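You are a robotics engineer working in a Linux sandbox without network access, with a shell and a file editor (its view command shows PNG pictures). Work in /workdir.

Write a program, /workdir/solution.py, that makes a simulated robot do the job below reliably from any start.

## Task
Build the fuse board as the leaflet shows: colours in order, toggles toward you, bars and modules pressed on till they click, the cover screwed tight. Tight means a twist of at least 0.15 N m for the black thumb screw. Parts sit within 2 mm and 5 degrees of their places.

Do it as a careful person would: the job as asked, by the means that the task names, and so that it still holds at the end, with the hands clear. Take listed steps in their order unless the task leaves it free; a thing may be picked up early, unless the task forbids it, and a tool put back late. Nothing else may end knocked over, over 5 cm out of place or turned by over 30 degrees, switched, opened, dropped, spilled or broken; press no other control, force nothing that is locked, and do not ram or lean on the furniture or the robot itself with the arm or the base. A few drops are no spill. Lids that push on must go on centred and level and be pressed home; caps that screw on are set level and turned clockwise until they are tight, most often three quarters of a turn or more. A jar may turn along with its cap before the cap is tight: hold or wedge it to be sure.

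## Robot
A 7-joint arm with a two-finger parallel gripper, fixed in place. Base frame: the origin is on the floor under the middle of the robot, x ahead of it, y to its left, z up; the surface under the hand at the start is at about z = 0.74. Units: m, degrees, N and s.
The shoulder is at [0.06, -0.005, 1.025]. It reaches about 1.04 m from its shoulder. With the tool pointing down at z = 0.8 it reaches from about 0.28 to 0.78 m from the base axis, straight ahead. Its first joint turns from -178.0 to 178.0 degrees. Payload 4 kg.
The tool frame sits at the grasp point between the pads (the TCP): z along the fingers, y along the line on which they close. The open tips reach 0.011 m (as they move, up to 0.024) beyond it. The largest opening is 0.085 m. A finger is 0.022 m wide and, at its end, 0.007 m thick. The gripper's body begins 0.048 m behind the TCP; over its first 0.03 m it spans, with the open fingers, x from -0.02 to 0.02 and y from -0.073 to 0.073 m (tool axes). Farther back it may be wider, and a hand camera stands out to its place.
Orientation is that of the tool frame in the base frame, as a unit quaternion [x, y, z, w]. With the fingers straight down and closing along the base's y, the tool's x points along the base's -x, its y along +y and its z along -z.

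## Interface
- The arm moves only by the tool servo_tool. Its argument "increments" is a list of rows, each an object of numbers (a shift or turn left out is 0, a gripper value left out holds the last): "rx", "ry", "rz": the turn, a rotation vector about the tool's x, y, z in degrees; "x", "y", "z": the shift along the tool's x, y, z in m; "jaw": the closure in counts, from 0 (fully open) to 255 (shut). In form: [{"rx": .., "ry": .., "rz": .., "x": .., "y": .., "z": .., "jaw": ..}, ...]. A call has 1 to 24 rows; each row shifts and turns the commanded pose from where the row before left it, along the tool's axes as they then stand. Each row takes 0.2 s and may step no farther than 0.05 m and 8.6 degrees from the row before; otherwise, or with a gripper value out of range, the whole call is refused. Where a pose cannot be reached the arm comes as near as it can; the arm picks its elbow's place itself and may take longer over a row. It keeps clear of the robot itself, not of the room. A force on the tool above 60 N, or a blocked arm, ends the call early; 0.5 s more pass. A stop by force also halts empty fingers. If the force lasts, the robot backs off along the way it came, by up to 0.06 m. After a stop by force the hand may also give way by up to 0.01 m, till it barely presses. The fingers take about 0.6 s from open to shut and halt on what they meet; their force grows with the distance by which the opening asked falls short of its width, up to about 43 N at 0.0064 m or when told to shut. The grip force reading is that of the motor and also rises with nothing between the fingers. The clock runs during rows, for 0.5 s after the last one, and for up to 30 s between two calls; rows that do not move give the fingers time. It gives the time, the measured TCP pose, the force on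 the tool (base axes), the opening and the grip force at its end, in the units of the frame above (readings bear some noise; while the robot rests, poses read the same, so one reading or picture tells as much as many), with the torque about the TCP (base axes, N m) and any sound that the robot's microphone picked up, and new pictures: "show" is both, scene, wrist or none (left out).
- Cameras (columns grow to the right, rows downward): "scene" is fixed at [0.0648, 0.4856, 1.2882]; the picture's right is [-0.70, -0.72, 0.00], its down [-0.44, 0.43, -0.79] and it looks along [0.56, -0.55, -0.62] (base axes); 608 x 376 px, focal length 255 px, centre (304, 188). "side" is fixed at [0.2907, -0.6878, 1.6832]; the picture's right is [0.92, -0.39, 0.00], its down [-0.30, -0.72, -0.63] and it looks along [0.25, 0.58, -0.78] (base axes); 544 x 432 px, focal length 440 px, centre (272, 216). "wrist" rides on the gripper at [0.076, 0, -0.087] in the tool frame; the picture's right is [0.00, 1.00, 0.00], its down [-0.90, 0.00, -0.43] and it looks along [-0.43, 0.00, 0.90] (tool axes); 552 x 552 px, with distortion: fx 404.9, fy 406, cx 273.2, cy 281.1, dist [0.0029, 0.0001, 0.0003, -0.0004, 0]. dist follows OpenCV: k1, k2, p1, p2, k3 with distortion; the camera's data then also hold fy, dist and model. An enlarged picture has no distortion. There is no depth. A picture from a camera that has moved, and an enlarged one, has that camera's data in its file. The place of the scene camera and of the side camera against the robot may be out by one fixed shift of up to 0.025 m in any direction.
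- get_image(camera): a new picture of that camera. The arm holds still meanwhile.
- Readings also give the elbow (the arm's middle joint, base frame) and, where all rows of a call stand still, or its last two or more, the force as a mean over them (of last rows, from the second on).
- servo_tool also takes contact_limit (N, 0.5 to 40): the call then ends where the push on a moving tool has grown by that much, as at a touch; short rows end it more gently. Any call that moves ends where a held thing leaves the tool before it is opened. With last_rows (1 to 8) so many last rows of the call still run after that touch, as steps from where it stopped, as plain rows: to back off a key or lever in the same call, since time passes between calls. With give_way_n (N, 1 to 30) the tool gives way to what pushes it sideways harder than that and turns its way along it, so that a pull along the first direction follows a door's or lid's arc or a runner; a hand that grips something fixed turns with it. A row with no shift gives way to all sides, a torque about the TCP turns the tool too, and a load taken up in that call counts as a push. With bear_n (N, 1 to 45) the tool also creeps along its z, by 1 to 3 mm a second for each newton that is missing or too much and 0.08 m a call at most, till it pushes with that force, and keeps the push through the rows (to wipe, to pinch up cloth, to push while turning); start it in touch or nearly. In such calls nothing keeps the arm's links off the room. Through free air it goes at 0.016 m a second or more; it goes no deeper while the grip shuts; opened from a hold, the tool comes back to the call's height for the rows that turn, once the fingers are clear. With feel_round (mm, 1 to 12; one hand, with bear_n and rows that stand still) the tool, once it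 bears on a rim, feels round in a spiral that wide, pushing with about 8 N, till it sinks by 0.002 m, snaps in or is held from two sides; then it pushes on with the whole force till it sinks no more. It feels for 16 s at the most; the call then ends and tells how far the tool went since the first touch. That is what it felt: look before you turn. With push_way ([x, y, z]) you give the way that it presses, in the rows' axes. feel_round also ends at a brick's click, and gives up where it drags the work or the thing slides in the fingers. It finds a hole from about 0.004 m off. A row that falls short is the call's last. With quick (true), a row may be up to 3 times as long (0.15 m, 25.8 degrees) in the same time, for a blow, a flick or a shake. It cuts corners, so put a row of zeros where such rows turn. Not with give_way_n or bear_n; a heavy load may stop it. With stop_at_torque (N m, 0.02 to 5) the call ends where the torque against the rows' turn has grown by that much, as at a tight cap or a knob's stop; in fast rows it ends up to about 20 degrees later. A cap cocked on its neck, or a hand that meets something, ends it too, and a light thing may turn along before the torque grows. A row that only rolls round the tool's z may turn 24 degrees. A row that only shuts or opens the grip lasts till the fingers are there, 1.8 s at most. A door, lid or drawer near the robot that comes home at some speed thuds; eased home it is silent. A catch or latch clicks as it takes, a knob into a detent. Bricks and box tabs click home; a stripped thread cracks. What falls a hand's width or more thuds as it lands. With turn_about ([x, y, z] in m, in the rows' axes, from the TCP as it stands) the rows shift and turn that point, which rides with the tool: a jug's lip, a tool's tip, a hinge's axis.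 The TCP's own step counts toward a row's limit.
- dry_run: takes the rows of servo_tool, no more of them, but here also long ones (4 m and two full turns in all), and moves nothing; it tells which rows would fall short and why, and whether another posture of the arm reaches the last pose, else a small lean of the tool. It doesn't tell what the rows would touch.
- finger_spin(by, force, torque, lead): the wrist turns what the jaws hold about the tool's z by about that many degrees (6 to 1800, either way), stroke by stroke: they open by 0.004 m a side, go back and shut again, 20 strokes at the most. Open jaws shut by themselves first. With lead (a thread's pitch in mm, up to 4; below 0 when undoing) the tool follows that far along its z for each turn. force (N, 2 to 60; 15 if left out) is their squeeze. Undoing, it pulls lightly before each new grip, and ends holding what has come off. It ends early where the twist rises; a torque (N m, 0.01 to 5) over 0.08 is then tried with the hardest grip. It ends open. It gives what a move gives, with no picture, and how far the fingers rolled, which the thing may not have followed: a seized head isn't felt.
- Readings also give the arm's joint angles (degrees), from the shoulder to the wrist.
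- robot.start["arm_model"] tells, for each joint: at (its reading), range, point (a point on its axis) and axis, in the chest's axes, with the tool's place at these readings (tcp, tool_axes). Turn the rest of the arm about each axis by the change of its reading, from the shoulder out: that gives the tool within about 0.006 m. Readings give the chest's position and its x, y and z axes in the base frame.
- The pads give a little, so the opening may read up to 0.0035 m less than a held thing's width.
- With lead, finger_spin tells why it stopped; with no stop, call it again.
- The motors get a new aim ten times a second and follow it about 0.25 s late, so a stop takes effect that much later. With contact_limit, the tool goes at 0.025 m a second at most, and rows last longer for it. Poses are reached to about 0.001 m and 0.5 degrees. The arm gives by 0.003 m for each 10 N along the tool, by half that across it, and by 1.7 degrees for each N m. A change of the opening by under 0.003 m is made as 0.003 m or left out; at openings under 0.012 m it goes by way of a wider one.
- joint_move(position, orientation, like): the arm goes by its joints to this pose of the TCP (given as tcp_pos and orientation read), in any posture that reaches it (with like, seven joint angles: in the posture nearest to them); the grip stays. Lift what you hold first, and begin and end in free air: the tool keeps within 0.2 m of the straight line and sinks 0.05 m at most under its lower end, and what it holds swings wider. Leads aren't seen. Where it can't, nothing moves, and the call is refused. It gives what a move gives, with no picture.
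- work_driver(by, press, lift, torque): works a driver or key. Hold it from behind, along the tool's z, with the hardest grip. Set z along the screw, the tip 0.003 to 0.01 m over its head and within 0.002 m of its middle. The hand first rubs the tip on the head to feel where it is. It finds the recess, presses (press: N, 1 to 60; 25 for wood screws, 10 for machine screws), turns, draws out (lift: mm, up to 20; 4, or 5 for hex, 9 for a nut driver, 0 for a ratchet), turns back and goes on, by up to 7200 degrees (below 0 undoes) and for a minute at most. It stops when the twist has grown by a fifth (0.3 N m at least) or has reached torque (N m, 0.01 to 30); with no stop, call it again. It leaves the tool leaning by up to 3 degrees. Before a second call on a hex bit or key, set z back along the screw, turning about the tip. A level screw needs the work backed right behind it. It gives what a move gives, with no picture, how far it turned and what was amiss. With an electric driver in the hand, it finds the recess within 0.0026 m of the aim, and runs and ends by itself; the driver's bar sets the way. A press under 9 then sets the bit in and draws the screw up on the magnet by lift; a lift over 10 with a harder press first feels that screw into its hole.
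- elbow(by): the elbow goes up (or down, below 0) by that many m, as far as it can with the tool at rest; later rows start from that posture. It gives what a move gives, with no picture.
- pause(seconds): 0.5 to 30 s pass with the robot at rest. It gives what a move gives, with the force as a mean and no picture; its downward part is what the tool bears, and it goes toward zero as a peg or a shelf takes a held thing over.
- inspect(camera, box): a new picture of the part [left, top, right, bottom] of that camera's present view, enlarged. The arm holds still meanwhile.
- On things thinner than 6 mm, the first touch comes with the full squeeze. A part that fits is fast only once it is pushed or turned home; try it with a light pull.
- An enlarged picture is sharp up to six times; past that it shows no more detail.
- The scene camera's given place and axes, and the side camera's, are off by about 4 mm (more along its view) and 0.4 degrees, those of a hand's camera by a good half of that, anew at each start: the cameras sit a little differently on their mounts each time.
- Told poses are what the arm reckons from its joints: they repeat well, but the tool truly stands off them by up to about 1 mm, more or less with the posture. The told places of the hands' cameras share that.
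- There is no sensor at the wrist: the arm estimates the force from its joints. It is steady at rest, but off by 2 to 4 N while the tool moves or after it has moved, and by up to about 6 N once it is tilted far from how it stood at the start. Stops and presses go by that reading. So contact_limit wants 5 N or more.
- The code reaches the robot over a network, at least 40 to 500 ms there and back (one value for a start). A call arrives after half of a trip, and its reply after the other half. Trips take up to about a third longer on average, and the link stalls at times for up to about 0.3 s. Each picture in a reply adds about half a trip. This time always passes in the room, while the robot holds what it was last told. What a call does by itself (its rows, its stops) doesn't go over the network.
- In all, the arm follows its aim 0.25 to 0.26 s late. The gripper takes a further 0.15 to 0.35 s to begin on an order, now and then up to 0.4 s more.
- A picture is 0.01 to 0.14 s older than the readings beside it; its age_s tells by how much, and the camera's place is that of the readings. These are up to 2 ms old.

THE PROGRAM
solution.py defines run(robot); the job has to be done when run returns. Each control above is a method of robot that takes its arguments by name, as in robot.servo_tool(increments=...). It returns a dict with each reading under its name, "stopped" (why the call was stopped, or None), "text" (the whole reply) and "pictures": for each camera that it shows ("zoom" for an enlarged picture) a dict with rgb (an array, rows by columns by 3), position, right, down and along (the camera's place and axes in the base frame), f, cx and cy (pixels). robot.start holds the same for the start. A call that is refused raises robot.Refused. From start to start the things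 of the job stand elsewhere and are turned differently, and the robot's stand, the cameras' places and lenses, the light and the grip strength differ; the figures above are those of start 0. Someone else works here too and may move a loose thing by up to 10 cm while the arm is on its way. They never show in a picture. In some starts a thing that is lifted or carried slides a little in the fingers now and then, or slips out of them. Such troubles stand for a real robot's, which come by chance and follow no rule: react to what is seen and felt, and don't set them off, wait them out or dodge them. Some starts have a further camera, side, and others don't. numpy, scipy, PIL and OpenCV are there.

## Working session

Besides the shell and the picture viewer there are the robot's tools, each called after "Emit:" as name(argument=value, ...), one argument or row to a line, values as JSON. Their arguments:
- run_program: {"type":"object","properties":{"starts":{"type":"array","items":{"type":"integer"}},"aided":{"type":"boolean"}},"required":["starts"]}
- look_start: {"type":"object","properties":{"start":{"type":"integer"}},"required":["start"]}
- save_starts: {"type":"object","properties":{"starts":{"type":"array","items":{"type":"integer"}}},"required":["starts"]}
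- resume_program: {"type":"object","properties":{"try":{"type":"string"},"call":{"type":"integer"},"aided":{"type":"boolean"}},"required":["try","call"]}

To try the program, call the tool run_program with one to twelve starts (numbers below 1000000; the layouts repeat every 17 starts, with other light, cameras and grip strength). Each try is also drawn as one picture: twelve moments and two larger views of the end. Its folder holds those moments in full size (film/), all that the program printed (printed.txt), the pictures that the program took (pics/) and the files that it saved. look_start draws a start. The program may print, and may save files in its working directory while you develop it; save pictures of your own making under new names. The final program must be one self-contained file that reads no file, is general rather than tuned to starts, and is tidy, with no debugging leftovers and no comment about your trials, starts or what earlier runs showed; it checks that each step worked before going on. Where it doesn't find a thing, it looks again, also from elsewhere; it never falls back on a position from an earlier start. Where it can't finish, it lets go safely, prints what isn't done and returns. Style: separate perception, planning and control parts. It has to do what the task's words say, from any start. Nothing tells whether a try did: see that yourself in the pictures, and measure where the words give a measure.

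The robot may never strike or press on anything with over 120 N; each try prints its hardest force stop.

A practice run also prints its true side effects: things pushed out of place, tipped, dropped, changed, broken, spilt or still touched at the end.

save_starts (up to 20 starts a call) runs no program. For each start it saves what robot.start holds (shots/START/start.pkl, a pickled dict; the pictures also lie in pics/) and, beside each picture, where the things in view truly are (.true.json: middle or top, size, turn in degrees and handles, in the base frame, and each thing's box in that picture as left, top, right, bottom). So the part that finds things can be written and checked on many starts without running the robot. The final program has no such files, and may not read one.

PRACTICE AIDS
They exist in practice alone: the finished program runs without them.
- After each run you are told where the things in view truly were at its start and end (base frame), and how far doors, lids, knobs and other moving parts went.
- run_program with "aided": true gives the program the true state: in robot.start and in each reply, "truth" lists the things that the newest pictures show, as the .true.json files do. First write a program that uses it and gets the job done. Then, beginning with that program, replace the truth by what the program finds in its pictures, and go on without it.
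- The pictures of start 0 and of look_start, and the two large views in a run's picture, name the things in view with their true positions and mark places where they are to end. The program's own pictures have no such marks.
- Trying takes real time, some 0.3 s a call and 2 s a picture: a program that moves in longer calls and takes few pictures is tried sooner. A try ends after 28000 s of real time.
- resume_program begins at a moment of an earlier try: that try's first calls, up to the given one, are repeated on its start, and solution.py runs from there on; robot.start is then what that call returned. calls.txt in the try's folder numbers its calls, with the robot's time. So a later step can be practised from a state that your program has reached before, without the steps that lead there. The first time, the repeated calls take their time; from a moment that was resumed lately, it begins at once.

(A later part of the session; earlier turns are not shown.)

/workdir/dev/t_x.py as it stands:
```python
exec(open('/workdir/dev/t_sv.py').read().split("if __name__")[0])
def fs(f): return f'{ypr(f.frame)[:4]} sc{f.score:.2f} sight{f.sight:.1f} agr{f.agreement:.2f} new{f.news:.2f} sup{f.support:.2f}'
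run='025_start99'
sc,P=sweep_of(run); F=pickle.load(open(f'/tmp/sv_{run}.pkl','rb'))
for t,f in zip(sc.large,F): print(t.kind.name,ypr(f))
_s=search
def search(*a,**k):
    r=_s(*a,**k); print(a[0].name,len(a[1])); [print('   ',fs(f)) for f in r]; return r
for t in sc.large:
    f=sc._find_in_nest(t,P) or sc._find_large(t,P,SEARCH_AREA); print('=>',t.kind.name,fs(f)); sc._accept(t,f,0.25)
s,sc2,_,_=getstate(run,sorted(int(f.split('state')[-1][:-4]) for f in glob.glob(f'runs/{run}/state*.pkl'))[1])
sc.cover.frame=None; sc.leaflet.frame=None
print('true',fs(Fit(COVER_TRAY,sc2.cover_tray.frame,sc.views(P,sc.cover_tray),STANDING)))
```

```bash
cd /workdir && cat src/d_vision.py
```

```text
# ======================================================================================
# Perception: pictures, and the fitting of shapes to their colours and edges
# ======================================================================================

# How each shade looks to the camera, in light and in shadow.
SHADES = {
    "mat": [(150, 178, 154), (112, 140, 114), (62, 84, 62), (186, 206, 190)],
    "wood": [(180, 148, 106), (222, 194, 142), (122, 88, 46), (196, 176, 140), (76, 54, 26), (130, 106, 74)],
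    "light": [(230, 228, 224), (196, 194, 194), (180, 182, 192), (190, 182, 168)],
    "grey": [(150, 142, 128), (130, 130, 134), (116, 106, 92)],
    "dark": [(78, 78, 82), (46, 45, 44), (20, 19, 16), (66, 62, 54)],
    "red": [(200, 52, 50), (226, 92, 84), (120, 24, 20)],
    "orange": [(236, 140, 50), (240, 172, 90), (190, 96, 20)],
    "yellow": [(232, 214, 70), (238, 228, 120), (180, 150, 30)],
    "green": [(50, 150, 64), (120, 200, 130), (24, 92, 30)],
    "teal": [(60, 176, 178), (110, 200, 200), (24, 110, 110)],
    "blue": [(66, 110, 206), (120, 160, 226), (32, 60, 130)],
    "purple": [(140, 70, 190), (184, 134, 216), (84, 36, 116)],
}

# How well each colour of a surface agrees with each shade seen in its place.
AGREEMENT = {
    "mat": {"mat": 1, "dark": 0.35},
    "wood": {"wood": 1, "dark": 0.4, "grey": 0.25, "orange": 0.5, "yellow": 0.3},
    "white": {"light": 1, "grey": 1, "dark": 0.35, "wood": 0.3, "mat": 0.1},
    "grey": {"light": 0.9, "grey": 1, "dark": 0.85, "mat": 0.1, "wood": 0.1},
    "black": {"dark": 1, "grey": 0.6},
    "steel": {"light": 1, "grey": 1, "dark": 0.8, "wood": 0.5, "mat": 0.5},
    "brass": {"yellow": 1, "wood": 0.9, "orange": 0.9, "light": 0.7, "dark": 0.5, "grey": 0.4},
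    "copper": {"orange": 1, "wood": 1, "red": 0.7, "light": 0.7, "yellow": 0.5, "dark": 0.3},
    "red": {"red": 1, "orange": 0.3, "dark": 0.1},
    "orange": {"orange": 1, "wood": 0.3, "red": 0.3},
    "yellow": {"yellow": 1, "wood": 0.2},
    "green": {"green": 1, "mat": 0.15, "dark": 0.1},
    "teal": {"teal": 1, "mat": 0.1},
    "blue": {"blue": 1, "dark": 0.1},
    "purple": {"purple": 1},
    "anything": dict.fromkeys(SHADES, 1),
}
COLOURS = list(AGREEMENT) + ["own"]
AGREES = np.array([[row.get(shade, 0) for shade in SHADES] for row in AGREEMENT.values()], np.float32)
MAT_RGB = np.array((146, 170, 146))
EDGE_BINS = 6


def shade_features(rgb):
    rgb = np.asarray(rgb, np.float32)
    level = rgb.max(-1) + 25
    return np.stack([(rgb[..., 0] - rgb[..., 1]) / level, (rgb[..., 1] - rgb[..., 2]) / level, 0.2 * np.log(level)], -1)


def classify(rgb):
    samples = shade_features([sample for samples in SHADES.values() for sample in samples])
    shade = np.array([k for k, samples in enumerate(SHADES.values()) for _ in samples], np.uint8)
    return shade[(shade_features(rgb) @ samples.T - (samples ** 2).sum(1) / 2).argmax(-1)]


def palette(kind):
    """Colour numbers of a shape's solids as they are on this kind of thing."""
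    return np.array([*range(len(AGREEMENT)), COLOURS.index(kind.colour or "anything")], np.uint8)


class Canvas:
    """A camera's depth map and colour map, into which shapes are drawn."""

    def __init__(self, size, focal, centre):
        self.size, self.focal, self.centre = size, focal, centre
        cells = np.arange(size, dtype=np.float32)
        self.across, self.down = ((cells - np.float32(c)) / np.float32(focal) for c in centre)
        self.depth = np.full((size, size), np.inf, np.float32)
        self.colour = np.zeros((size, size), np.uint8)

    def draw(self, shape, seen_at):
        """Draws a shape whose pose in the camera's frame is `seen_at`."""
        for solid in shape.solids:
            corners = carry(seen_at, solid.corners)
            if corners[:, 2].max() < 0.01:
                continue
            pixels = corners[:, :2] / np.maximum(corners[:, 2:], 0.002) * self.focal + self.centre
            (left, top), (right, bottom) = np.clip([pixels.min(0), pixels.max(0) + 1], 0, self.size).astype(int)
            if left == right or top == bottom:
                continue
            normals = solid.planes[:, :3] @ seen_at[:3, :3].T
            heights = solid.planes[:, 3] - normals @ seen_at[:3, 3]
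            slopes = (-normals / np.where(abs(heights) < 1e-7, 1e-7, heights)[:, None]).astype(np.float32)
            nearness = (slopes[:, 0, None] * self.across[left:right])[:, None] + (
                slopes[:, 1, None] * self.down[top:bottom] + slopes[:, 2, None])[:, :, None]
            enter = nearness[heights > 0].min(0, initial=np.inf)
            depth = self.depth[top:bottom, left:right]
            hit = (enter > nearness[heights <= 0].max(0, initial=0)) & (enter > 1 / depth) & (enter < 200)
            depth[hit] = 1 / enter[hit]
            self.colour[top:bottom, left:right][hit] = COLOURS.index(solid.colour)


class Picture:
    """One picture of the hand's camera. Its maps of shade, edge and depth are at half size."""

    def __init__(self, rgb, frame, focal, centre, tool, opening, gains=1.0):
        self.rgb, self.frame, self.focal, self.centre = rgb, frame, focal, np.array(centre, float)
        self.tool, self.opening, self.gains = tool, opening, gains
        self.size = len(rgb) // 2
        self.eye = frame[:3, 3]
        self._layers = {}

    def project(self, points):
        """Pixels and depths of points in the base frame."""
        local = (points - self.eye) @ self.frame[:3, :3]
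        depth = np.maximum(local[..., 2], 0.002)
        return local[..., :2] / depth[..., None] * self.focal + self.centre, depth

    def cells(self, pixels):
        """Flat indices into the half-size maps, and which pixels lie within the picture."""
        cell = ((pixels + 0.5) / 2).astype(np.int32)
        inside = ((cell > 0) & (cell < self.size - 1)).all(-1)
        return np.where(inside, cell[..., 1] * self.size + cell[..., 0], 0), inside

    def shows(self, point, margin=0.0):
        pixel, depth = self.project(point)
        return (abs(pixel - self.size) < self.size + (margin * self.focal / depth)[..., None]).all(-1) & (depth > 0.02)

    def canvas(self):
        return Canvas(self.size, self.focal / 2, (self.centre - 0.5) / 2)

    def small(self):
        small = cv2.resize(self.rgb, (self.size, self.size), interpolation=cv2.INTER_AREA)
        return cv2.GaussianBlur(small, (0, 0), 0.5)

    def shades(self):
        return classify(self.small * np.float32(self.gains))

    def edge_distances(self):
        """For each direction of an edge, the distance to the nearest one, in quarters of a cell."""
        toned = cv2.LUT(self.small, TONE.astype(np.uint8))
        dx, dy = (cv2.Sobel(toned, cv2.CV_16S, *order) for order in ((1, 0), (0, 1)))
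        edges = cv2.Canny(dx, dy, 40, 80, L2gradient=True) > 0
        dx, dy = dx.astype(np.float32), dy.astype(np.float32)
        direction = np.arctan2(2 * (dx * dy).sum(-1), (dx * dx - dy * dy).sum(-1)) / 2 * EDGE_BINS / math.pi
        maps = []
        for k in range(EDGE_BINS):
            alike = abs((direction - k + EDGE_BINS / 2) % EDGE_BINS - EDGE_BINS / 2) < 0.9
            distance = cv2.distanceTransform((~(edges & alike)).astype(np.uint8), cv2.DIST_L2, 3)
            maps.append(np.minimum(distance * 4, 255).astype(np.uint8).ravel())
        return np.array(maps)

    def finger_depth(self):
        canvas = self.canvas()
        if self.opening is not None:
            canvas.draw(finger_shape(round(self.opening, 3)), inverse(self.frame) @ self.tool)
        return canvas.depth

    def layer(self, thing):
        """The cells that a thing covers, with its depth and colour there."""
        key = thing.frame.tobytes()
        if self._layers.get(thing, (None,))[0] != key:
            canvas = self.canvas()
            if self.shows(thing.middle, 1.5 * thing.shape.radius):
                canvas.draw(thing.shape, inverse(self.frame) @ thing.frame)
            cells = np.flatnonzero(canvas.depth < np.inf).astype(np.int32)
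            self._layers[thing] = key, (cells, canvas.depth.flat[cells], palette(thing.kind)[canvas.colour.flat[cells]])
        return self._layers[thing][1]

    def edges_near(self, pixels, along, reach):
        """The way to the likeliest edge across from each point, in pixels, and that edge's contrast."""
        normal = along[:, ::-1] * (1, -1)
        steps = np.arange(-reach - 2, reach + 3)
        line = (pixels[:, None] + steps[:, None] * normal[:, None]).astype(np.float32)
        profile = sum(TONE[cv2.remap(self.rgb, line + np.float32(k * along[:, None]), None, cv2.INTER_LINEAR,
                                     borderMode=cv2.BORDER_REPLICATE)] for k in (-3, -1.5, 0, 1.5, 3)) / 5
        slope = ndimage.gaussian_filter1d(profile, 0.9, axis=1, order=1, mode="nearest")[:, 1:-1]
        slope = np.sqrt((slope ** 2).sum(-1))
        before, here, after = slope[:, :-2], slope[:, 1:-1], slope[:, 2:]
        peak = (here > before) & (here >= after) & (here > 2)
        offset = steps[2:-2] + peak * 0.5 * (before - after) / np.minimum(before - 2 * here + after, -1e-6)
        merit = peak * here / (here + 8) * np.exp(-(offset / reach) ** 2)
        best = np.arange(len(merit)), merit.argmax(1)
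        return normal, offset[best], (peak * here)[best]


# A tone curve that lifts the contrast within dark things.
TONE = (255 * ((np.arange(256) + 6) / 261) ** 0.7).astype(np.float32)


@functools.lru_cache(maxsize=None)
def finger_shape(opening):
    boxes = finger_boxes(opening).grown(0.5 * MM)
    signs = np.array(list(itertools.product(SIDES, repeat=3)))
    return Shape([Solid((centre + (signs * half) @ axes.T) / MM, "anything")
                  for centre, axes, half in zip(boxes.centres, boxes.axes, boxes.halves)], 0.1)


class View:
    """A picture together with what is expected in it: the table, the known things and the fingers."""

    def __init__(self, picture, things, table):
        self.picture = picture
        canvas = picture.canvas()
        rays = np.stack(np.broadcast_arrays(canvas.across, canvas.down[:, None], np.float32(1)), -1).reshape(-1, 3)
        rays = rays @ picture.frame[:3, :3].T.astype(np.float32)
        depth = np.float32(TABLE_Z - picture.eye[2]) / np.minimum(rays[:, 2], -1e-3)
        on_table = table.holds(picture.eye[:2] + rays[:, :2] * depth[:, None])
        colour = np.where(on_table, COLOURS.index("mat"), COLOURS.index("anything"))
        depth += 0.01
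        for thing in things:
            cells, near, paint = picture.layer(thing)
            front = near < depth[cells]
            depth[cells[front]], colour[cells[front]] = near[front], paint[front]
        self.shades = picture.shades.ravel()
        self.explained = AGREES[colour, self.shades]
        self.depth = cv2.erode(np.minimum(depth.reshape(canvas.depth.shape), picture.finger_depth),
                               np.ones((3, 3), np.uint8)).ravel()

    def in_sight(self, points):
        """The cells at which points appear, whether nothing known hides them, and their depths."""
        pixels, depth = self.picture.project(points)
        cells, inside = self.picture.cells(pixels)
        return cells, inside & (depth < self.depth[cells] + 3 * MM), depth


class Table:
    """The outline of the mat, as half planes."""

    def __init__(self, corners):
        self.planes = ConvexHull(corners).equations

    def inset(self, points):
        """How far points lie within the outline."""
        return -functools.reduce(np.maximum, (points[..., 0] * a + points[..., 1] * b + c for a, b, c in self.planes))

    def holds(self, points, margin=0.0):
        return self.inset(points) > margin


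def visible_edges(shape, eye):
    """The edge points of a shape that show from an eye in its frame, and which are on its outline."""
    facing = np.einsum("nki,ni->nk", shape.edge_normals, unit(eye - shape.edge_points))
    outline = facing[:, 0] * facing[:, 1] < 0
    chosen = np.flatnonzero(np.where(shape.edge_sharp, facing.max(1) > 0.05, outline))
    chosen = chosen[~shape.hides(eye, shape.edge_points[chosen])]
    return chosen, outline[chosen]


class Aspects:
    """Samples of a shape's faces and edges as it looks from each side, worked out when first needed."""

    COUNT = 160

    def __init__(self, shape):
        self.shape = shape
        self.ready = np.zeros(7 ** 3, bool)
        self.faces, self.edges, self.along = np.zeros((3, 7 ** 3, self.COUNT, 3), np.float32)
        self.colours = np.zeros((7 ** 3, self.COUNT), np.uint8)
        self.face_weights = np.zeros((7 ** 3, self.COUNT), np.float32)

    def index(self, directions):
        steps = np.round(3 * directions / abs(directions).max(1, keepdims=True)).astype(int)
        index = (steps + 3) @ (49, 7, 1)
        for k in np.unique(index[~self.ready[index]]):
            self._work_out(k)
        return index

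    def _spread(self, share, phase):
        """Indices drawn by their shares, so that the first few are as evenly spread as all of them."""
        return np.searchsorted(np.cumsum(share) / share.sum(), (np.arange(self.COUNT) * 0.618034 + phase) % 1)

    def _work_out(self, k):
        shape, random = self.shape, np.random.default_rng(k)
        look = -unit(np.array(np.unravel_index(k, (7, 7, 7))) - 3 + (0.02, 0.03, 0.05))
        right = unit(np.cross(look, (0.48, 0.6, 0.64)))
        distance = 0.25 + shape.radius
        camera = pose(shape.middle - distance * look, np.c_[right, np.cross(look, right), look])
        canvas = Canvas(64, 30 * distance / shape.radius, (31.5, 31.5))
        canvas.draw(shape, inverse(camera))
        rows, columns = np.nonzero(canvas.depth < np.inf)
        colours = canvas.colour[rows, columns]
        share = np.bincount(colours)[colours] ** -0.4 * np.where(colours == COLOURS.index("own"), 1.5, 1)
        picks = self._spread(share, 0.3)
        rows, columns = rows[picks], columns[picks]
        rays = np.c_[canvas.across[columns], canvas.down[rows], np.ones(self.COUNT)]
        self.faces[k] = carry(camera, rays * canvas.depth[rows, columns, None])
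        self.colours[k] = colours[picks]
        self.face_weights[k] = len(colours) / canvas.focal ** 2 * distance ** 2 / shape.radius ** 2
        chosen, outline = visible_edges(shape, camera[:3, 3])
        share = np.linalg.norm(np.cross(shape.edge_along[chosen], look), axis=1) * (1 + outline)
        picks = chosen[self._spread(share, random.random())]
        self.edges[k], self.along[k] = shape.edge_points[picks], shape.edge_along[picks]
        self.ready[k] = True


aspects_of = functools.lru_cache(maxsize=None)(Aspects)


def compare(kind, frames, views, samples, blur):
    """For many poses at once: the share of the thing in sight, how well its colours agree, how much
    of the pictures it explains that nothing else does, and how near its edges lie to seen ones."""
    aspects, colours = aspects_of(kind.shape), palette(kind)
    turns, places = frames[:, :3, :3].astype(np.float32), frames[:, None, :3, 3].astype(np.float32)
    sums = np.zeros((6, len(frames)))
    for view in views:
        picture = view.picture
        near = np.flatnonzero(picture.shows(turns @ kind.shape.middle + places[:, 0], kind.shape.radius))
        if not len(near):
            continue
        back, place = turns[near].transpose(0, 2, 1), places[near]
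        index = aspects.index((back @ (picture.eye - place[:, 0])[..., None])[..., 0] - kind.shape.middle)
        cells, seen, _ = view.in_sight(aspects.faces[index, :samples] @ back + place)
        agrees = AGREES[colours[aspects.colours[index, :samples]], view.shades[cells]] * seen
        size, news = aspects.face_weights[index, 0], agrees - view.explained[cells] * seen
        sums[:4, near] += (seen.mean(1), agrees.mean(1), size * news.mean(1), size * seen.mean(1))
        if blur:
            points = aspects.edges[index, :samples] @ back + place
            cells, seen, depth = view.in_sight(points)
            normal = np.cross(points - picture.eye, aspects.along[index, :samples] @ back) @ picture.frame[:3, :2]
            bins = np.round(np.arctan2(normal[..., 1], normal[..., 0]) * EDGE_BINS / math.pi).astype(int) % EDGE_BINS
            apart = picture.edge_distances[bins, cells] / (4 + 2 * blur * picture.focal / depth)
            sums[4:6, near] += (seen.mean(1), (np.exp(-apart ** 2) * seen).mean(1))
    sight, agreeing, news, area, edges_seen, edges_met = sums
    area = area + 0.3 * area / np.maximum(sight, 1e-6) + 1e-6
    return sight, agreeing / (sight + 0.3), news / area, edges_met / (edges_seen + 0.3)


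def likeness(kind, frames, views, samples=48, blur=None):
    _, agreement, news, edges = compare(kind, frames, views, samples, blur)
    sunk = np.maximum(TABLE_Z - (frames[:, 2, :3] @ kind.shape.hull.T).min(1) - frames[:, 2, 3] - 2 * MM, 0)
    return agreement + news + edges - 20 * sunk


FREE = np.array([0.02, 0.02, 0.02, 0.5, 0.5, 0.5])
STANDING = np.array([0.02, 0.02, 0.0005, 0.001, 0.001, 0.5])
IN_HAND = np.array([0.0007, 0.0003, 0.004, 0.01, 0.05, 0.01])
UNMOVED = np.array([0.001, 0.001, 0.0004, 0.001, 0.001, 0.007])
NESTED = np.array([0.002, 0.002, 0.001, 0.02, 0.02, 0.03])


class Fit:
    """A pose fitted to the edges in some views, with measures of how well it accounts for them.

    `slack` tells how far it may shift and turn from the guess, along the axes of the frame `axes`. In each
    view it may look shifted by a little more, and nearer or farther by what its size may be wrong."""

    def __init__(self, kind, guess, views, slack=FREE, axes=None, reaches=(4, 2.5, 1.5, 0.8, 0.5), size_error=0.5 * MM):
        self.kind, self.frame, middle = kind, guess, carry(guess, kind.shape.middle)
        self.axes = pose(middle, guess[:3, :3]) if axes is None else axes
        self.views = [view for view in views if view.picture.shows(middle, kind.shape.radius)]
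        self.rays = [middle - view.picture.eye for view in self.views]
        spreads = [np.eye(3) * (0.3 * MM) ** 2 + np.outer(ray, ray) * (size_error / kind.shape.radius) ** 2
                   for ray in self.rays]
        self.stiffness = linalg.block_diag(np.diag(slack ** -2.0), *map(np.linalg.inv, spreads))
        self.state = np.zeros(len(self.stiffness))
        self.support = 0.0
        for reach in reaches:
            self._improve(guess, reach * MM)
        self.sight, self.agreement, self.news, _ = (
            float(value[0]) for value in compare(kind, self.frame[None], self.views, Aspects.COUNT, None))
        self.marked = self._marks_agree()
        self.score = self.agreement + self.news + 2 * self.support + 0.5 * self.marked

    def as_seen_in(self, picture):
        """The pose with the small shift that suits one picture, as the arm stood for it."""
        for view, ray, shift in zip(self.views, map(unit, self.rays), self.state[6:].reshape(-1, 3)):
            if view.picture is picture:
                return pose(shift - ray * (ray @ shift)) @ self.frame
        return self.frame

    def _marks_agree(self):
        """The share of the thing's own colour that shows where it should."""
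        aspects, own, agreeing, seen = aspects_of(self.kind.shape), COLOURS.index("own"), 0.0, 0.0
        if self.kind.colour is None:
            return 1.0
        for view in self.views:
            k = aspects.index(carry(inverse(self.frame), view.picture.eye[None]) - self.kind.shape.middle)[0]
            cells, shown, _ = view.in_sight(carry(self.frame, aspects.faces[k, aspects.colours[k] == own]))
            agreeing += AGREES[palette(self.kind)[own], view.shades[cells[shown]]].sum()
            seen += shown.sum()
        return float(agreeing / (seen + 2))

    def _improve(self, guess, reach):
        rows = [self._measure(k, reach) for k in range(len(self.views))]
        rows = [row for row in rows if row is not None]
        if not rows:
            return
        slopes, misses, weights, scales, fine, counts = (np.concatenate(column) for column in zip(*rows))
        step = np.zeros(len(self.state))
        for _ in range(6):
            trust = weights / (1 + ((misses - slopes @ step) / scales) ** 2) ** 2 / scales ** 2
            normal = slopes.T @ (slopes * trust[:, None]) + self.stiffness
            step = np.linalg.solve(normal, slopes.T @ (trust * misses) - self.stiffness @ self.state)
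        self.state += step
        self.frame = squared(self.axes @ untwist(self.state[:6]) @ inverse(self.axes) @ guess)
        met = fine * np.exp(-((misses - slopes @ step) / scales) ** 2 / 2)
        self.support = float((met * counts).sum() / (counts.sum() + 10))

    def _measure(self, k, reach):
        """How far the seen edges lie from the shape's in one view, and how the unknowns move them."""
        view, shape = self.views[k], self.kind.shape
        picture, own = view.picture, slice(6 + 3 * k, 9 + 3 * k)
        frame = pose(self.state[own]) @ self.frame
        chosen, outline = visible_edges(shape, carry(inverse(frame), picture.eye))
        points = carry(frame, shape.edge_points[chosen])
        _, seen, depth = view.in_sight(points)
        if seen.sum() < 8:
            return None
        chosen, outline, points, depth = chosen[seen], outline[seen], points[seen], depth[seen]
        pixels = picture.project(points)[0]
        along = picture.project(points + 0.1 * MM * shape.edge_along[chosen] @ frame[:3, :3].T)[0] - pixels
        length = np.linalg.norm(along, axis=1) * depth / (0.1 * MM * picture.focal)
        scale = picture.focal / np.median(depth)
        reach = int(np.clip(round(reach * scale), 2, 30))
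        normal, misses, contrast = picture.edges_near(pixels, unit(along), reach)
        push = np.c_[normal * picture.focal, -((pixels - picture.centre) * normal).sum(1)] / depth[:, None]
        push = push @ picture.frame[:3, :3].T
        centre = carry(self.axes, self.state[:3])
        slopes = np.zeros((len(points), len(self.state)))
        slopes[:, :3] = push @ self.axes[:3, :3]
        slopes[:, 3:6] = np.cross(points - centre, push) @ self.axes[:3, :3]
        slopes[:, own] = push
        counts = np.minimum(length, 1) * (1 + outline)
        weights = counts * contrast / (contrast + 6) * min(1, 60 / len(points))
        return slopes, misses, weights, np.full(len(points), max(0.8, reach / 3)), contrast / (contrast + 2), counts


def spun(frames, middle, shifts, turns):
    """Poses shifted and turned about a body's middle, both along the base's axes."""
    out = frames.copy()
    out[:, :3, :3] = Rotation.from_rotvec(turns).as_matrix() @ frames[:, :3, :3]
    out[:, :3, 3] += shifts + (frames[:, :3, :3] - out[:, :3, :3]) @ middle
    return out


def distinct(kind, frames, scores, count, apart):
    """The indices of the best poses, leaving out those that lie close to a better one."""
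    order = np.argsort(-scores)[:30 * count]
    marks = np.array([[0, 0, 0], [0, 0, 1], [0, 0, 0] if kind.round else [1, 0, 0]]) * kind.shape.radius * 0.6
    spots = [np.einsum("nij,mj->nmi", frames[order, :3, :3], carry(s, marks + kind.shape.middle))
             + frames[order, None, :3, 3] for s in kind.symmetries[:1 if kind.round else None]]
    free, kept = np.ones(len(order), bool), []
    while free.any() and len(kept) < count:
        k = free.argmax()
        kept.append(order[k])
        for twin in spots:
            free &= np.linalg.norm(twin - spots[0][k], axis=2).max(1) > apart
    return np.array(kept)


def search(kind, frames, views, shift, angle, standing=False, keep=4):
    """Fits from the most promising of many rough poses, which may be off by `shift` and `angle`."""
    random = np.random.default_rng(1)
    scores = np.concatenate([likeness(kind, frames[k:k + 2000], views, 40) for k in range(0, len(frames), 2000)])
    mask = np.array([1, 1, 0, 0, 0, 1]) if standing else np.ones(6)
    for count, scale in ((40, 1), (30, 0.8), (20, 0.6), (14, 0.45), (10, 0.33), (8, 0.25), (8, 0.18)):
        frames = frames[distinct(kind, frames, scores, count, 2 * shift * max(scale, 0.5))]
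        tries = 400 // count
        noise = random.normal(size=(len(frames), tries, 6)) * mask * scale * np.repeat((shift, math.radians(angle)), 3)
        noise *= random.random((len(frames), tries, 6)) < 0.6
        noise[:, 0] = 0
        noise = noise.reshape(-1, 6)
        frames = spun(np.repeat(frames, tries, 0), kind.shape.middle, noise[:, :3], noise[:, 3:])
        scores = likeness(kind, frames, views, 48 if scale > 0.5 else 96, shift * scale * 0.6)
        best = scores.reshape(-1, tries).argmax(1) + np.arange(0, len(scores), tries)
        frames, scores = frames[best], scores[best]
    return [Fit(kind, frame, views, STANDING if standing else FREE)
            for frame in frames[distinct(kind, frames, scores, keep, shift / 2)]]
```

```bash
cd /workdir && sed -n 1,330p src/h_job.py
```

```text
# ======================================================================================
# Control: going, looking and handling
# ======================================================================================


class Worker:
    """Looks for things, takes them up and sets them down."""

    def __init__(self, robot):
        self.hand, self.arm, self.scene = Hand(robot), Arm(robot.start), Scene()
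        self.camera, self.router = Camera(self.hand), Router(self.arm, self.scene)
        self.planner = Planner(self.router)
        self.sweeps = 0

    # ---- going

    def travel(self, goal, opening=None, tolerance=0.0):
        """Goes by a clear way; if the arm falls short, it takes up a fresh posture and tries once more."""
        hand = self.hand
        heavy = bool(hand.hold) and hand.hold.thing.kind is CASE
        pace = 0.5 if heavy else 1.0
        if hand.wound_up and not heavy:
            self.stretch(goal)
        for last in (heavy, True):
            corners = self.router.route(hand.aim, goal, max(hand.opening, opening or 0), hand.hold, low=heavy)
            if corners and (hand.follow(corners, opening, pace) or gap(hand.tool, goal)[0] < tolerance):
                return
            if corners and hand.stopped:
                raise Setback(hand.stopped)
            if last:
                raise OutOfReach("the arm fell short" if corners else "there is no clear way")
            self.stretch(goal)

    def stretch(self, toward):
        """Rises well clear of everything, and brings the arm into its easiest posture there.

        A wound-up wrist may have to get there by way of a pose in which it is nearly straight."""
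        self.withdraw()
        bearing, *_, roll = polar(toward)
        roll = np.clip(roll, -1.6, 1.6)
        rest, straight = unpolar([(bearing, 0.42, 1.06, 0, 0, roll), (bearing, 0.6, 1.06, 0, -0.8, roll)])
        self.hand.follow([self.router.via(self.hand.aim, 1.0, 0.55)])
        for tool in (rest, straight, rest):
            if self.hand.jump(tool, self.arm.postures(tool)[0][0]) and tool is rest:
                return
        self.hand.follow([rest])

    def withdraw(self):
        """Rises until the hand, and what it holds, is above all things on the table; the case stays low."""
        hand = self.hand
        rise = CRUISE_Z - laden_boxes(FULL_OPENING, hand.hold).at(hand.aim).lowest()
        if rise > 0 and not (hand.hold and hand.hold.thing.kind is CASE):
            first = raised(hand.aim, min(rise, 0.02))
            hand.follow([first, self.router.via(first, hand.aim[2, 3] + rise + MM, 1)])
        hand.anchor()

    def overhead(self, bearing, radius, height, slant):
        """The tool pose that has the camera at this place, looking down and outward by the slant."""
        swing = turn(Z, bearing)
        camera = pose(swing @ (radius, 0, height) + ARM_AXIS, swing @ turn(Y, -slant) @ np.c_[-Y, -X, -Z])
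        return camera @ inverse(self.camera.mount)

    # ---- looking

    def sweep_table(self):
        """Pictures of the whole table, taken from other places each time."""
        hand = self.hand
        side = 1 if hand.tool[1, 3] > 0 else -1
        aside, inward = ((0, 0), (11, 0.05), (-11, 0.1))[self.sweeps % 3]
        self.sweeps += 1
        ends = [(end * side * 54, 0.53 + inward / 2, 1.17, 17 - 50 * inward) for end in (1, -1)]
        near = [(side * bearing + aside, 0.44 - inward / 2, 1.17, 3) for bearing in (45, 22, 0, -22, -45)]
        far = [(side * bearing + aside, 0.69 - inward, 1.15, 150 * inward) for bearing in (-42, -21, 0, 21, 42)]
        stations = [ends[0], *near, ends[1], *far, (aside, 0.56, 1.17, 26)]
        first = self.overhead(*stations[0])
        hand.jump(first, self.arm.postures(first)[0][0])
        pictures = []
        for station in stations:
            hand.follow([self.overhead(*station)], FULL_OPENING)
            pictures.append(self.camera.snap())
        return pictures

    def survey(self):
        """Gets to know the camera and the table, and takes stock of what is on it."""
        camera, scene = self.camera, self.scene
        pictures = self.sweep_table()
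        camera.gains = colour_gains(pictures)
        self.calibrate()
        pictures = [Picture(p.rgb, p.frame @ camera.correction, p.focal, p.centre, p.tool, p.opening, camera.gains)
                    for p in pictures]
        grid, bare = mat_map(pictures[:-1])
        scene.table = Table(grid[bare][:, :2])
        scene.take_stock(pictures)
        self.follow_up(pictures)
        if scene.missing(scene.things):
            self.look_over(pictures)

    def calibrate(self):
        """Finds the camera's true place from the finger pads."""
        for bearing in (0, 25, -25):
            self.hand.follow(list(unpolar([math.radians(bearing), 0.36, 0.95, 0, 0, 0])), 0.045)
            self.hand.set_opening(0.045)
            correction = camera_correction(self.camera.snap(carry(self.hand.tool, (0, 0, 0.005)), 0.04))
            if correction is not None:
                self.camera.correction = correction
                return

    def look_at(self, thing, count, before=()):
        """Close pictures of a thing from sides that differ, also from those of earlier pictures."""
        pictures, eyes = [], [picture.eye for picture in before]
        for tool in self.router.viewpoints(thing, self.camera.mount, self.hand.hold, self.hand.aim, count, eyes):
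            with contextlib.suppress(OutOfReach):
                self.travel(tool, FULL_OPENING, tolerance=0.03)
                pictures.append(self.camera.snap(thing.middle, thing.shape.radius + 0.018))
        return pictures

    def look_round(self, place, reach, before=()):
        """Takes stock of what lies round a place; returns the pictures, with the earlier ones."""
        pictures = [*before, *self.look_at(Thing(SPOT, pose((*place[:2], TABLE_Z))), 3, before)]
        self.scene.review(pictures, around(place, reach))
        self.verify_finds()
        return pictures

    def look_over(self, before=()):
        """Takes stock of the whole table afresh."""
        self.stretch(self.hand.aim)
        pictures = [*before, *self.sweep_table()]
        self.scene.review(pictures, SEARCH_AREA)
        self.follow_up(pictures)

    def follow_up(self, pictures):
        """Takes a closer look at doubtful finds, and at whatever in these pictures might be a missing part."""
        self.verify_finds()
        visited = []
        for thing in self.scene.parts:
            for place in self.scene.hints(thing.kind, pictures) if self.scene.missing([thing]) else []:
                if thing.frame is None and all(np.linalg.norm(place - other) > 0.06 for other in visited):
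                    visited.append(place)
                    self.look_round(place, 0.1)

    def verify_finds(self):
        """Examines the doubtful finds, and so drops the false ones."""
        for thing in self.scene.loose():
            if thing.doubt >= GRAVE_DOUBT and not self.scene.is_nested(thing):
                try:
                    self.examine(thing)
                except Setback:
                    self.withdraw()

    def look_for(self, thing):
        """Looks round where a thing was last seen, and then over the whole table."""
        place, thing.last_seen, pictures = thing.last_seen, None, []
        for reach in (0.14, 0.24) if place is not None else ():
            pictures = self.look_round(place, reach, pictures)
            if any(t.kind is thing.kind and t.seat is None for t in self.scene.others()):
                return
        self.look_over()

    def find(self, thing):
        """Makes sure that a large thing's place is known."""
        if thing.frame is None:
            self.look_for(thing)
            if thing.frame is None:
                raise Setback(f"the {thing.kind.name} is not to be seen")
            self.examine(thing, 3)
        return thing

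    def examine(self, thing, count=2):
        """Finds a thing's pose from close pictures, with more of them if in doubt; returns the pictures."""
        pictures = []
        for more in (count, 2):
            pictures += self.look_at(thing, more, pictures)
            fit = self.scene.refine(thing, pictures)
            if fit is not None:
                as_thought = thing.kind.gap(fit.frame, thing.frame)[1] < 15
                thing.frame, thing.doubt = fit.frame, 0.9 * MM
                if plausible(fit, 0.55 if as_thought else 0.7):
                    break
        if fit is None:
            thing.lose()
            raise Setback("it is not where it was")
        self.scene.touch_up(pictures, thing)
        return pictures

    def check_hold(self, radius=0.0):
        """Finds how the held thing sits in the fingers now; returns the picture."""
        hold = self.hand.hold
        thing, before = hold.thing, hold.frame
        picture = self.camera.snap(thing.middle, max(thing.shape.radius + 0.012, radius))
        fit = self.scene.in_hand(hold, picture)
        if fit is None:
            raise Setback("it does not sit in the fingers as it should")
        thing.frame = fit.as_seen_in(picture)
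        hold.frame = inverse(picture.tool) @ thing.frame
        distance, angle = gap(inverse(before), inverse(hold.frame))
        if distance > 3.5 * MM or angle > 6:
            raise Surprise("it slid in the fingers")
        return picture

    # ---- handling

    def last_look(self, thing):
        """From just above a thing: its pose as seen from there, or None if it does not seem to be there."""
        picture = self.camera.snap(thing.middle, thing.shape.radius + 0.012)
        views = self.scene.views([picture], thing)
        fit = Fit(thing.kind, thing.frame, views, UNMOVED, pose(thing.middle), (2.5, 1.5, 0.8, 0.5))
        return None if fit.sight > 0.15 and (fit.support < 0.38 or fit.agreement < 0.3) else fit.as_seen_in(picture)

    def pick(self, thing, grip):
        """Takes a thing by a grip, and lifts it a little."""
        hand, frame, width = self.hand, grip.frames[0], grip.widths[0]
        opening = self.planner.widest(thing.frame @ frame, width, thing)
        self.travel(backed(thing.frame @ frame, STAND_OFF), opening)
        seen = self.last_look(thing)
        if seen is None:
            before = thing.frame
            self.withdraw()
            self.examine(thing)
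            if gap(before, thing.frame, thing.shape.middle)[0] > 2 * MM or thing.kind.gap(before, thing.frame)[1] > 4:
                raise Setback("it has been moved")
            seen = before
            self.travel(backed(seen @ frame, STAND_OFF), opening)
        tool = seen @ frame
        there = self.scoop(tool, thing) if opening - width < 3 * MM else self.reach(tool)
        if there:
            hand.set_opening(max(width - 8 * MM, 0))
        if not there or not -4 * MM < hand.opening - width < 2.5 * MM:
            self.back_off(opening)
            raise Setback("the fingers did not get hold of it")
        between_pads = twist(inverse(hand.tool) @ tool) * (1, 0, 1, 0, 1, 0)
        hand.hold = Hold(thing, untwist(between_pads) @ inverse(frame), width)
        if thing.kind is CASE:
            hand.line(raised(hand.aim, 0.012), 0.006)
        elif not hand.line(raised(hand.aim, 0.03), 0.005, contact_limit=20):
            self.let_go()
            raise Setback("it is caught on something")

    def reach(self, tool):
        """Brings the open fingers down round a thing; False if something kept them from it."""
        hand, way = self.hand, tool[:3, 2]
        hand.line(backed(tool, 0.026), 0.005, contact_limit=12)
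        return hand.steer(tool, way, 2) or gap(hand.tool, tool)[0] < 2 * MM or hand.steer(tool, way, 1, 10)

    def scoop(self, tool, thing):
        """Gets the fingers round a thing that barely fits; False if something kept them from it."""
        hand = self.hand
        beside, *onward = self.planner.scoop(tool, thing)
        hand.line(backed(beside, 0.025), 0.005)
        if not hand.steer(beside, beside[:3, 2], 2) and gap(hand.tool, beside)[0] > 2.5 * MM:
            return False
        hand.servo([hand.aim @ inverse(beside) @ step for step in onward], contact_limit=10)
        return gap(hand.tool, tool)[1] < 3.5

    def put_down(self, frame, check=True):
        """Lowers the held thing to a pose until it touches, and lets go."""
        hand, hold = self.hand, self.hand.hold
        height = 0.012 if hold.thing.kind is CASE else 0.03
        self.travel(raised(frame @ inverse(hold.frame), height))
        if check:
            self.check_hold()
        tool = frame @ inverse(hold.frame)
        if hand.line(raised(tool, 4 * MM), 0.004, contact_limit=10):
            hand.lower(0.011, 6, 0.8 * MM)
        if check and hand.tool[2, 3] - tool[2, 3] > 6 * MM:
            self.scene.strays.append(Thing(hold.thing.kind, frame))
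            raise Setback("something is in the way")
        self.let_go()

    def let_go(self):
        hand, hold = self.hand, self.hand.hold
        hand.hold = None
        self.back_off(self.planner.widest(hand.tool, hold.width, hold.thing))

    def back_off(self, opening):
        self.hand.set_opening(opening)
        self.hand.line(backed(self.hand.aim, STAND_OFF), 0.01)
        self.hand.anchor()
        self.withdraw()

    def get_clear(self):
        """After a setback: sets down what is held, and brings the hand into free air."""
        hand = self.hand
        for _ in range(3):
                self.withdraw()
                if hand.hold:
                    self.put_down(self.planner.any_rest(hand.hold), check=False)
                return
            if hand.hold:
                hand.lower(hand.hold.boxes.at(hand.tool).lowest() - TABLE_Z + 5 * MM, 6)
                self.let_go()


# ======================================================================================
# The job
# ======================================================================================

MOST_ATTEMPTS = 20
TIGHT_TORQUE = 0.33
STIFF_TORQUE = 0.4
LOW_HOVER = 0.016
# Where to aim, in mm from the seat, after each miss.
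NUDGES = ((0, 0), (-1, 0), (0, -1.3), (0, 1.3), (1.3, 0), (0, 0), (-1, -1.5), (-1, 1.5), (-2, 0), (2, 0))


class Builder(Worker):
    """Builds the board, step by step."""

    def __init__(self, robot):
        super().__init__(robot)
        self.seats = leaflet_seats(self.scene.case)
        self.shunned, self.failures = [], collections.Counter()
        self.in_work = self.from_rest = None
        self.clicks_before = 0

    @property
    def clicked(self):
        """Whether a click has been heard in the present step."""
        return self.hand.clicks > self.clicks_before

    def steps(self):
        """The leaflet's steps in their order. Each is called until it tells that it is done."""
        fits = [(f"fit the {seat.kind.name}", functools.partial(self.fill, seat)) for seat in self.seats]
        turning = [("stand the case facing the robot", self.square_case)]
        screwing = [("tighten the thumb screw", functools.partial(self.tighten, seat))
                    for seat in self.seats if seat.kind is SCREW]
        first_module = next(k for k, seat in enumerate(self.seats) if seat.kind in MODULES)
```

```bash
cd /workdir && sed -n 330,630p src/h_job.py
```

```text
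        first_module = next(k for k, seat in enumerate(self.seats) if seat.kind in MODULES)
        return turning + fits[:first_module] + turning + fits[first_module:] + screwing

    def build(self):
        """Returns the names of the steps that are not done."""
        steps = [("look the table over", lambda: self.survey() or True)] + self.steps()
        for k, (name, step) in enumerate(steps):
            if not self.persist(name, step):
                return [name for name, _ in steps[k:]]
        return []

    def persist(self, name, step):
        """Tries a step until it is done. Whatever goes wrong, the hand is brought clear before it goes on."""
        self.shunned, self.in_work, self.clicks_before = [], None, self.hand.clicks
        for _ in range(MOST_ATTEMPTS):
            try:
                if step():
                    return True
            except Exception as setback:
                print(f"Could not {name} yet: {setback}.")
                self.failures[self.in_work] += 1
                if not isinstance(setback, Surprise) or self.in_work is self.scene.case:
                    self.get_clear()
        self.get_clear()
        return False

    # ---- the case

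    def square_case(self):
        """Carries the case by its rail to where it faces the robot, unless it stands well already."""
        case = self.find(self.scene.case)
        if self.in_work is None and any(thing.seat for thing in self.scene.parts) and self.planner.case_place() is None:
            return True
        self.examine(case, 3)
        place = self.planner.case_place()
        if place is None or self.failures[case] > 3:
            return True
        self.in_work = case
        onward = self.planner.hand_costs(place, grips_of(CASE), self.router.obstacles(case))
        grip = self.planner.choose_grip(case, onward)
        if grip is None:
            return True
        self.pick(case, grip)
        self.put_down(place)
        return False

    # ---- from the table to the hand

    def spare(self, seat):
        """The loose thing for a seat that lies in the case already, or else promises the least trouble."""
        things = [t for t in self.scene.things if t.kind is seat.kind and t.seat is None]
        astray = [t for t in things if t.frame is None and t.last_seen is not None]
        if astray or all(t.frame is None for t in things):
            self.look_for((astray + things)[0])
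        known = [t for t in things if t.frame is not None]
        if not known:
            raise Setback("it is not to be seen")
        return min(known, key=lambda t: (not self.scene.in_case(t), self.failures[t] // 2, t is not self.in_work,
                                         t.frame[2, 2] < 0.95, t.middle[0]))

    def take(self, thing, seat):
        """Picks up a part for a seat, or else moves what keeps the hand from it; True if it holds the part."""
        self.from_rest, from_hand = self.planner.outlook(thing, seat)
        grip = self.planner.choose_grip(thing, from_hand, self.shunned)
        if grip is None:
            self.set_aside(self.planner.blocker(thing, seat) or thing)
            return False
        self.shunned.append(thing.frame @ grip.frames[0])
        self.pick(thing, grip)
        self.check_hold()
        return True

    def set_aside(self, thing):
        """Moves a part to a free place on the mat, at worst turned just as it lies."""
        self.examine(thing)
        onward = np.minimum(self.planner.rest_costs(thing, grips_of(thing.kind)).min(0), 4 * REGRASP_COST)
        grip = self.planner.choose_grip(thing, onward, self.shunned)
        if grip is None:
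            raise Setback(f"the hand cannot get at the {thing.kind.name}")
        self.shunned.append(thing.frame @ grip.frames[0])
        self.pick(thing, grip)
        self.put_down(self.planner.any_rest(self.hand.hold, elsewhere=True), check=False)

    # ---- from the hand to the seat

    def fill(self, seat):
        """Brings a part one move nearer to its seat; True once it is home."""
        self.find(seat.base)
        if seat.kind is COMB:
            self.find(self.scene.module_tray)
        if self.hand.hold is None:
            thing = self.in_work = self.spare(seat)
            if self.settle(thing, seat, self.examine(thing, 3 if thing.kind in (ENTRY, SCREW) else 2)):
                return True
            if self.push_on_top(thing, seat) or not self.take(thing, seat):
                return False
        thing = self.hand.hold.thing
        target, place = self.planner.destination(self.hand.hold, seat, self.from_rest)
        if target is None:
            self.put_down(place)
            return False
        self.insert(target, place)
        self.let_go()
        thing.frame = raised(target.base.frame @ place, target.proud)
        if target is not seat:
            return False
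        return self.settle(thing, seat, [self.camera.snap(thing.middle, max(thing.shape.radius + 0.02, 0.06))])

    def insert(self, seat, place):
        """Slides the held thing into a seat and presses it till it clicks, with a few tries."""
        hand, base = self.hand, seat.base
        for _ in range(3):
            base.doubt = math.hypot(base.doubt, 0.6 * MM)
            home = self.approach(seat, place)
            if home is not None and self.slide_in(seat, home) and self.press(seat, place):
                return
            self.failures[seat] += 1
            hand.bear(2, 3)
            clear = base.frame[2, 3] + place[2, 3] + seat.depth + 0.012
            hand.line(raised(hand.aim, clear - hand.hold.thing.frame[2, 3]), 0.005)
            hand.anchor()
        self.get_clear()
        self.examine(base, 3)
        raise Setback("it does not go in")

    def approach(self, seat, place):
        """Brings the held thing to the seat's gate; returns the tool pose for home, or None if it is held up.

        A part of the row passes its neighbour's top with room to spare, and then keeps close to its side."""
        hand = self.hand
        along, across = seat.base.frame[:3, :2].T * MM
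        nudge = np.array(NUDGES[self.failures[seat] % len(NUDGES)]) @ (along, across) - 0.5 * along * seat.in_row
        self.travel(raised(seat.base.frame @ place @ inverse(hand.hold.frame), seat.depth + 0.012))
        deep = seat.depth > seat.gate + LOW_HOVER
        home = self.line_up(seat, place, 1.2 * MM if deep else 0.5 * MM)
        if deep:
            hand.line(pose(seat.depth * Z + (2.5 * along + nudge) * seat.in_row) @ home, 0.004, contact_limit=10)
            hand.line(raised(hand.aim, -0.01), 0.004, contact_limit=10)
            hover = raised(home, seat.gate + LOW_HOVER)
            if not hand.line(hover, 0.004, contact_limit=10):
                if hand.tool[2, 3] - home[2, 3] > seat.depth - 0.01:
                    return None
                hand.line(raised(hand.aim, hover[2, 3] - hand.aim[2, 3]), 0.004, contact_limit=12)
            home = self.line_up(seat, place, 0.5 * MM)
        home = pose(nudge) @ home
        hand.steer(raised(home, seat.gate + MM), Z, 4, point=hand.hold.frame[:3, 3])
        return home

    def line_up(self, seat, place, error):
        """Looks at the held thing and its seat in one picture; returns the tool pose for home."""
        base, picture = seat.base, self.check_hold(0.06)
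        for doubt, support in ((base.doubt, 0.3), (GRAVE_DOUBT, 0.45)):
            fit = self.scene.locate(base, [picture], base.frame @ place, doubt)
            if fit.support > support:
                base.doubt = doubt
                base.adjust(fit.as_seen_in(picture), base.frame @ place, error)
                break
        else:
            if fit.sight > 0.02 and self.failures[base, seat] < 2:
                self.failures[base, seat] += 1
                self.withdraw()
                base.lose()
                raise Surprise(f"the {base.kind.name} is not where it was")
        return base.frame @ place @ inverse(self.hand.hold.frame)

    def slide_in(self, seat, home):
        """Lowers the held thing as far as it goes freely, feeling for the way if need be; True if far enough."""
        hand = self.hand
        for limit in (7, 11, 15) if seat.force else (7, 10):
            hand.lower(hand.tool[2, 3] - home[2, 3] + 5 * MM, limit, 0.003)
            if hand.tool[2, 3] - home[2, 3] < seat.catch:
                return True
        if self.failures[seat] and not seat.in_row:
            hand.bear(9, feel_round=3)
            hand.lower(hand.tool[2, 3] - home[2, 3] + 5 * MM, 7, 0.003)
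        return hand.tool[2, 3] - home[2, 3] < seat.catch

    def press(self, seat, place):
        """Presses the held thing home; False if it has not found its place, and must not be let go.

        A click draws the part to its very place, which tells where its base is."""
        hand, base = self.hand, seat.base
        if seat.in_row:
            for force in (seat.force, seat.force + 12):
                if not self.clicked:
                    hand.bear(force)
            if not self.clicked:
                return False
        elif seat.force and not self.clicked:
            hand.nudge_down(seat.force)
        hand.bear(2, 5)
        offset = (hand.hold.thing.frame - base.frame @ place)[:3, 3]
        if seat.force and self.clicked and abs(offset[2]) < 2.5 * MM:
            base.adjust(pose(offset) @ base.frame, base.frame @ place, 0.5 * MM)
        return self.clicked or not seat.force or offset[2] < 3 * MM

    def push_on_top(self, thing, seat):
        """Presses with shut fingers on a part that is in its holes but has not clicked; False if that is no use."""
        distance, angle = thing.kind.gap(thing.frame, seat.frame)
        unclicked = seat.force and not seat.in_row and not self.clicked
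        if not unclicked or distance > 7 * MM or angle > 8 or self.failures[thing, seat] > 2:
            return False
        tool = self.planner.fingertips_on(thing)
        if tool is None:
            return False
        self.failures[thing, seat] += 1
        self.travel(raised(tool, 0.015), 0.0)
        self.hand.lower(0.025, 7, 0.003)
        self.hand.bear(seat.force + 12)
        self.hand.bear(2, 3)
        self.back_off(0.0)
        return True

    def settle(self, thing, seat, pictures):
        """Counts a part as fitted if these pictures show it in its seat, and it has clicked where it should."""
        if not self.scene.in_case(thing) or (seat.force and not self.clicked):
            return False
        part = Fit(thing.kind, thing.frame, self.scene.views(pictures, thing), FREE / 8)
        seen = inverse(self.scene.locate(seat.base, pictures, seat.frame, seat.base.doubt).frame) @ part.frame
        home = thing.kind.gap(seen, seat.place)[0] < 8 * MM if seat.force else seat.holds(seen)
        if home and plausible(part, 0.4):
            thing.settle(seat, seen if thing.kind is SCREW else thing.kind.nearest(seat.place, seen))
        return thing.seat is seat

    # ---- the screws

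    def tighten(self, seat):
        """Turns a screw that stands in its hole until it holds against the torque, and sees that it is down."""
        case = self.find(seat.base)
        if self.in_work is not None:
            self.examine(case, 3)
        screw = self.in_work = next((thing for thing in self.scene.parts if thing.seat is seat), None)
        if screw is None:
            self.fill(seat)
            return False
        tight = self.turn_down(screw, seat, float(np.clip(self.screw_height(screw, seat), 0, seat.catch)))
        screw.frame = raised(seat.frame, 0 if tight else seat.proud / 2)
        if self.screw_height(screw, seat) > 0.6 * seat.proud or not tight:
            raise Setback("it is not down tight")
        return True

    def screw_height(self, screw, seat):
        """How high over home a screw stands, from close pictures. They also tell just where its hole is."""
        self.examine(screw)
        offset = (screw.frame - seat.frame)[:3, 3]
        if np.linalg.norm(offset[:2]) > 5 * MM:
            screw.lose()
            raise Setback("it does not stand in its hole")
        seat.base.frame = pose(0.8 * offset * (1, 1, 0)) @ seat.base.frame
        screw.frame = raised(seat.frame, offset[2])
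        return offset[2]

    def turn_down(self, screw, seat, height):
        """Turns a screw stroke by stroke, by some more than its height asks; True if it held against the torque."""
        hand = self.hand
        tight, stiff, span = False, False, None
        while not tight and height > -4 * THREAD_PITCH:
            stroke = self.planner.stroke(screw, seat.frame, max(height, 0))
            if stroke is None:
                raise Setback("the fingers have no room to turn it")
            tool, first, last = stroke
            start = tool @ turned(Z, first)
            if span is None or not span[0] <= first <= span[1]:
                self.withdraw()
                self.travel(raised(start, 0.02), KNOB_CLEAR)
                hand.line(raised(start, 4 * MM), 0.004, contact_limit=12)
            else:
                hand.roll(math.degrees(polar(start)[5] - polar(hand.aim)[5]))
            if gap(hand.tool, hand.aim)[0] > 4 * MM or hand.stopped or not hand.line(start, 0.004):
                raise Setback("something is in the fingers' way")
            span = first, last
            if stiff or height < -3 * THREAD_PITCH:
                tight, stiff = hand.twist_tight(min(last - first, 70), TIGHT_TORQUE), False
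            else:
                stiff = self.roll_knob(last - first)
            height -= THREAD_PITCH * max(polar(hand.tool)[5] - polar(start)[5], 0.3) / (2 * math.pi)
        self.back_off(KNOB_CLEAR)
        return tight

    def roll_knob(self, angle):
        """Takes hold of the knob between the fingers, turns it and lets go; True if it grew stiff."""
        hand = self.hand
        hand.set_opening(KNOB_WIDTH - 3 * MM)
        try:
            if hand.opening < KNOB_WIDTH - 2 * MM:
                raise Setback("the fingers did not get hold of it")
            return not hand.roll(angle, stop_at_torque=STIFF_TORQUE)
        finally:
            hand.set_opening(KNOB_CLEAR)


def run(robot):
    undone = Builder(robot).build()
    print("Not done: " + "; ".join(undone) + "." if undone else "The fuse board is built.")
```

```bash
cd /workdir && time python dev/t_x.py
```

```text
case [ 516.6 -160.3  739.8  -89.7   -0.     0. ]
module tray [555.5 142.2 739.9 -89.9   0.   -0. ]
cover tray [ 581.1 -559.2  739.5   -0.9   -0.    -0. ]
cover [ 839.4 -130.1  738.7   89.8    0.3    0.7]
leaflet [ 755.6 -172.8  740.3  -89.9   -0.    -0. ]
case 11712
    [ 516.6 -160.3  739.8  -89.7] sc3.51 sight4.6 agr0.87 new0.83 sup0.66
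    [ 516.5 -160.4  740.2   90.3] sc2.85 sight4.5 agr0.80 new0.79 sup0.38
    [ 516.5 -141.2  739.8  -89.7] sc2.78 sight4.5 agr0.74 new0.70 sup0.42
=> case [ 516.6 -160.3  739.8  -89.7] sc3.52 sight4.6 agr0.87 new0.83 sup0.66
module tray 11308
    [555.5 142.2 739.9 -89.9] sc2.66 sight5.0 agr0.63 new0.61 sup0.46
    [603.4 142.  739.9  90.1] sc2.35 sight4.9 agr0.68 new0.67 sup0.25
    [581.1 120.4 740.1  -1.3] sc2.25 sight4.9 agr0.66 new0.65 sup0.22
=> module tray [555.5 142.2 739.9 -89.9] sc2.66 sight5.0 agr0.63 new0.61 sup0.46
cover tray 11396
    [ 656.7 -486.8  739.9   89.2] sc2.06 sight3.0 agr0.52 new0.51 sup0.26
    [ 501.7 -485.1  740.   -99. ] sc1.97 sight2.8 agr0.49 new0.45 sup0.26
    [ 580.8 -558.4  739.7   -0.8] sc2.20 sight2.9 agr0.51 new0.50 sup0.34
=> cover tray [ 581.1 -559.2  739.5   -0.9] sc2.22 sight2.9 agr0.51 new0.50 sup0.36
cover 11712
    [ 639.7 -488.1  741.2  -91.5] sc2.83 sight2.6 agr0.86 new0.81 sup0.33
    [ 839.4 -129.5  739.8   90. ] sc2.98 sight4.0 agr0.86 new0.84 sup0.39
    [ 842.1 -210.8  739.9   90. ] sc2.83 sight3.6 agr0.86 new0.84 sup0.31
=> cover [ 839.4 -130.1  738.7   89.8] sc3.01 sight4.0 agr0.86 new0.85 sup0.40
leaflet 2457
    [ 755.3 -172.9  740.1  -90. ] sc2.69 sight2.0 agr0.78 new0.20 sup0.60
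    [ 791.9 -166.5  740.1  -93.6] sc2.36 sight1.5 agr0.76 new0.28 sup0.41
    [ 827.3 -140.2  740.1 -111.4] sc2.19 sight1.3 agr0.77 new0.29 sup0.31
=> leaflet [ 755.6 -172.8  740.3  -89.9] sc2.78 sight2.0 agr0.79 new0.21 sup0.64
true [ 507.2 -483.2  740.5  -90.9] sc2.67 sight2.9 agr0.49 new0.48 sup0.60
real	0m21.849s
user	0m21.629s
sys	0m0.086s
```

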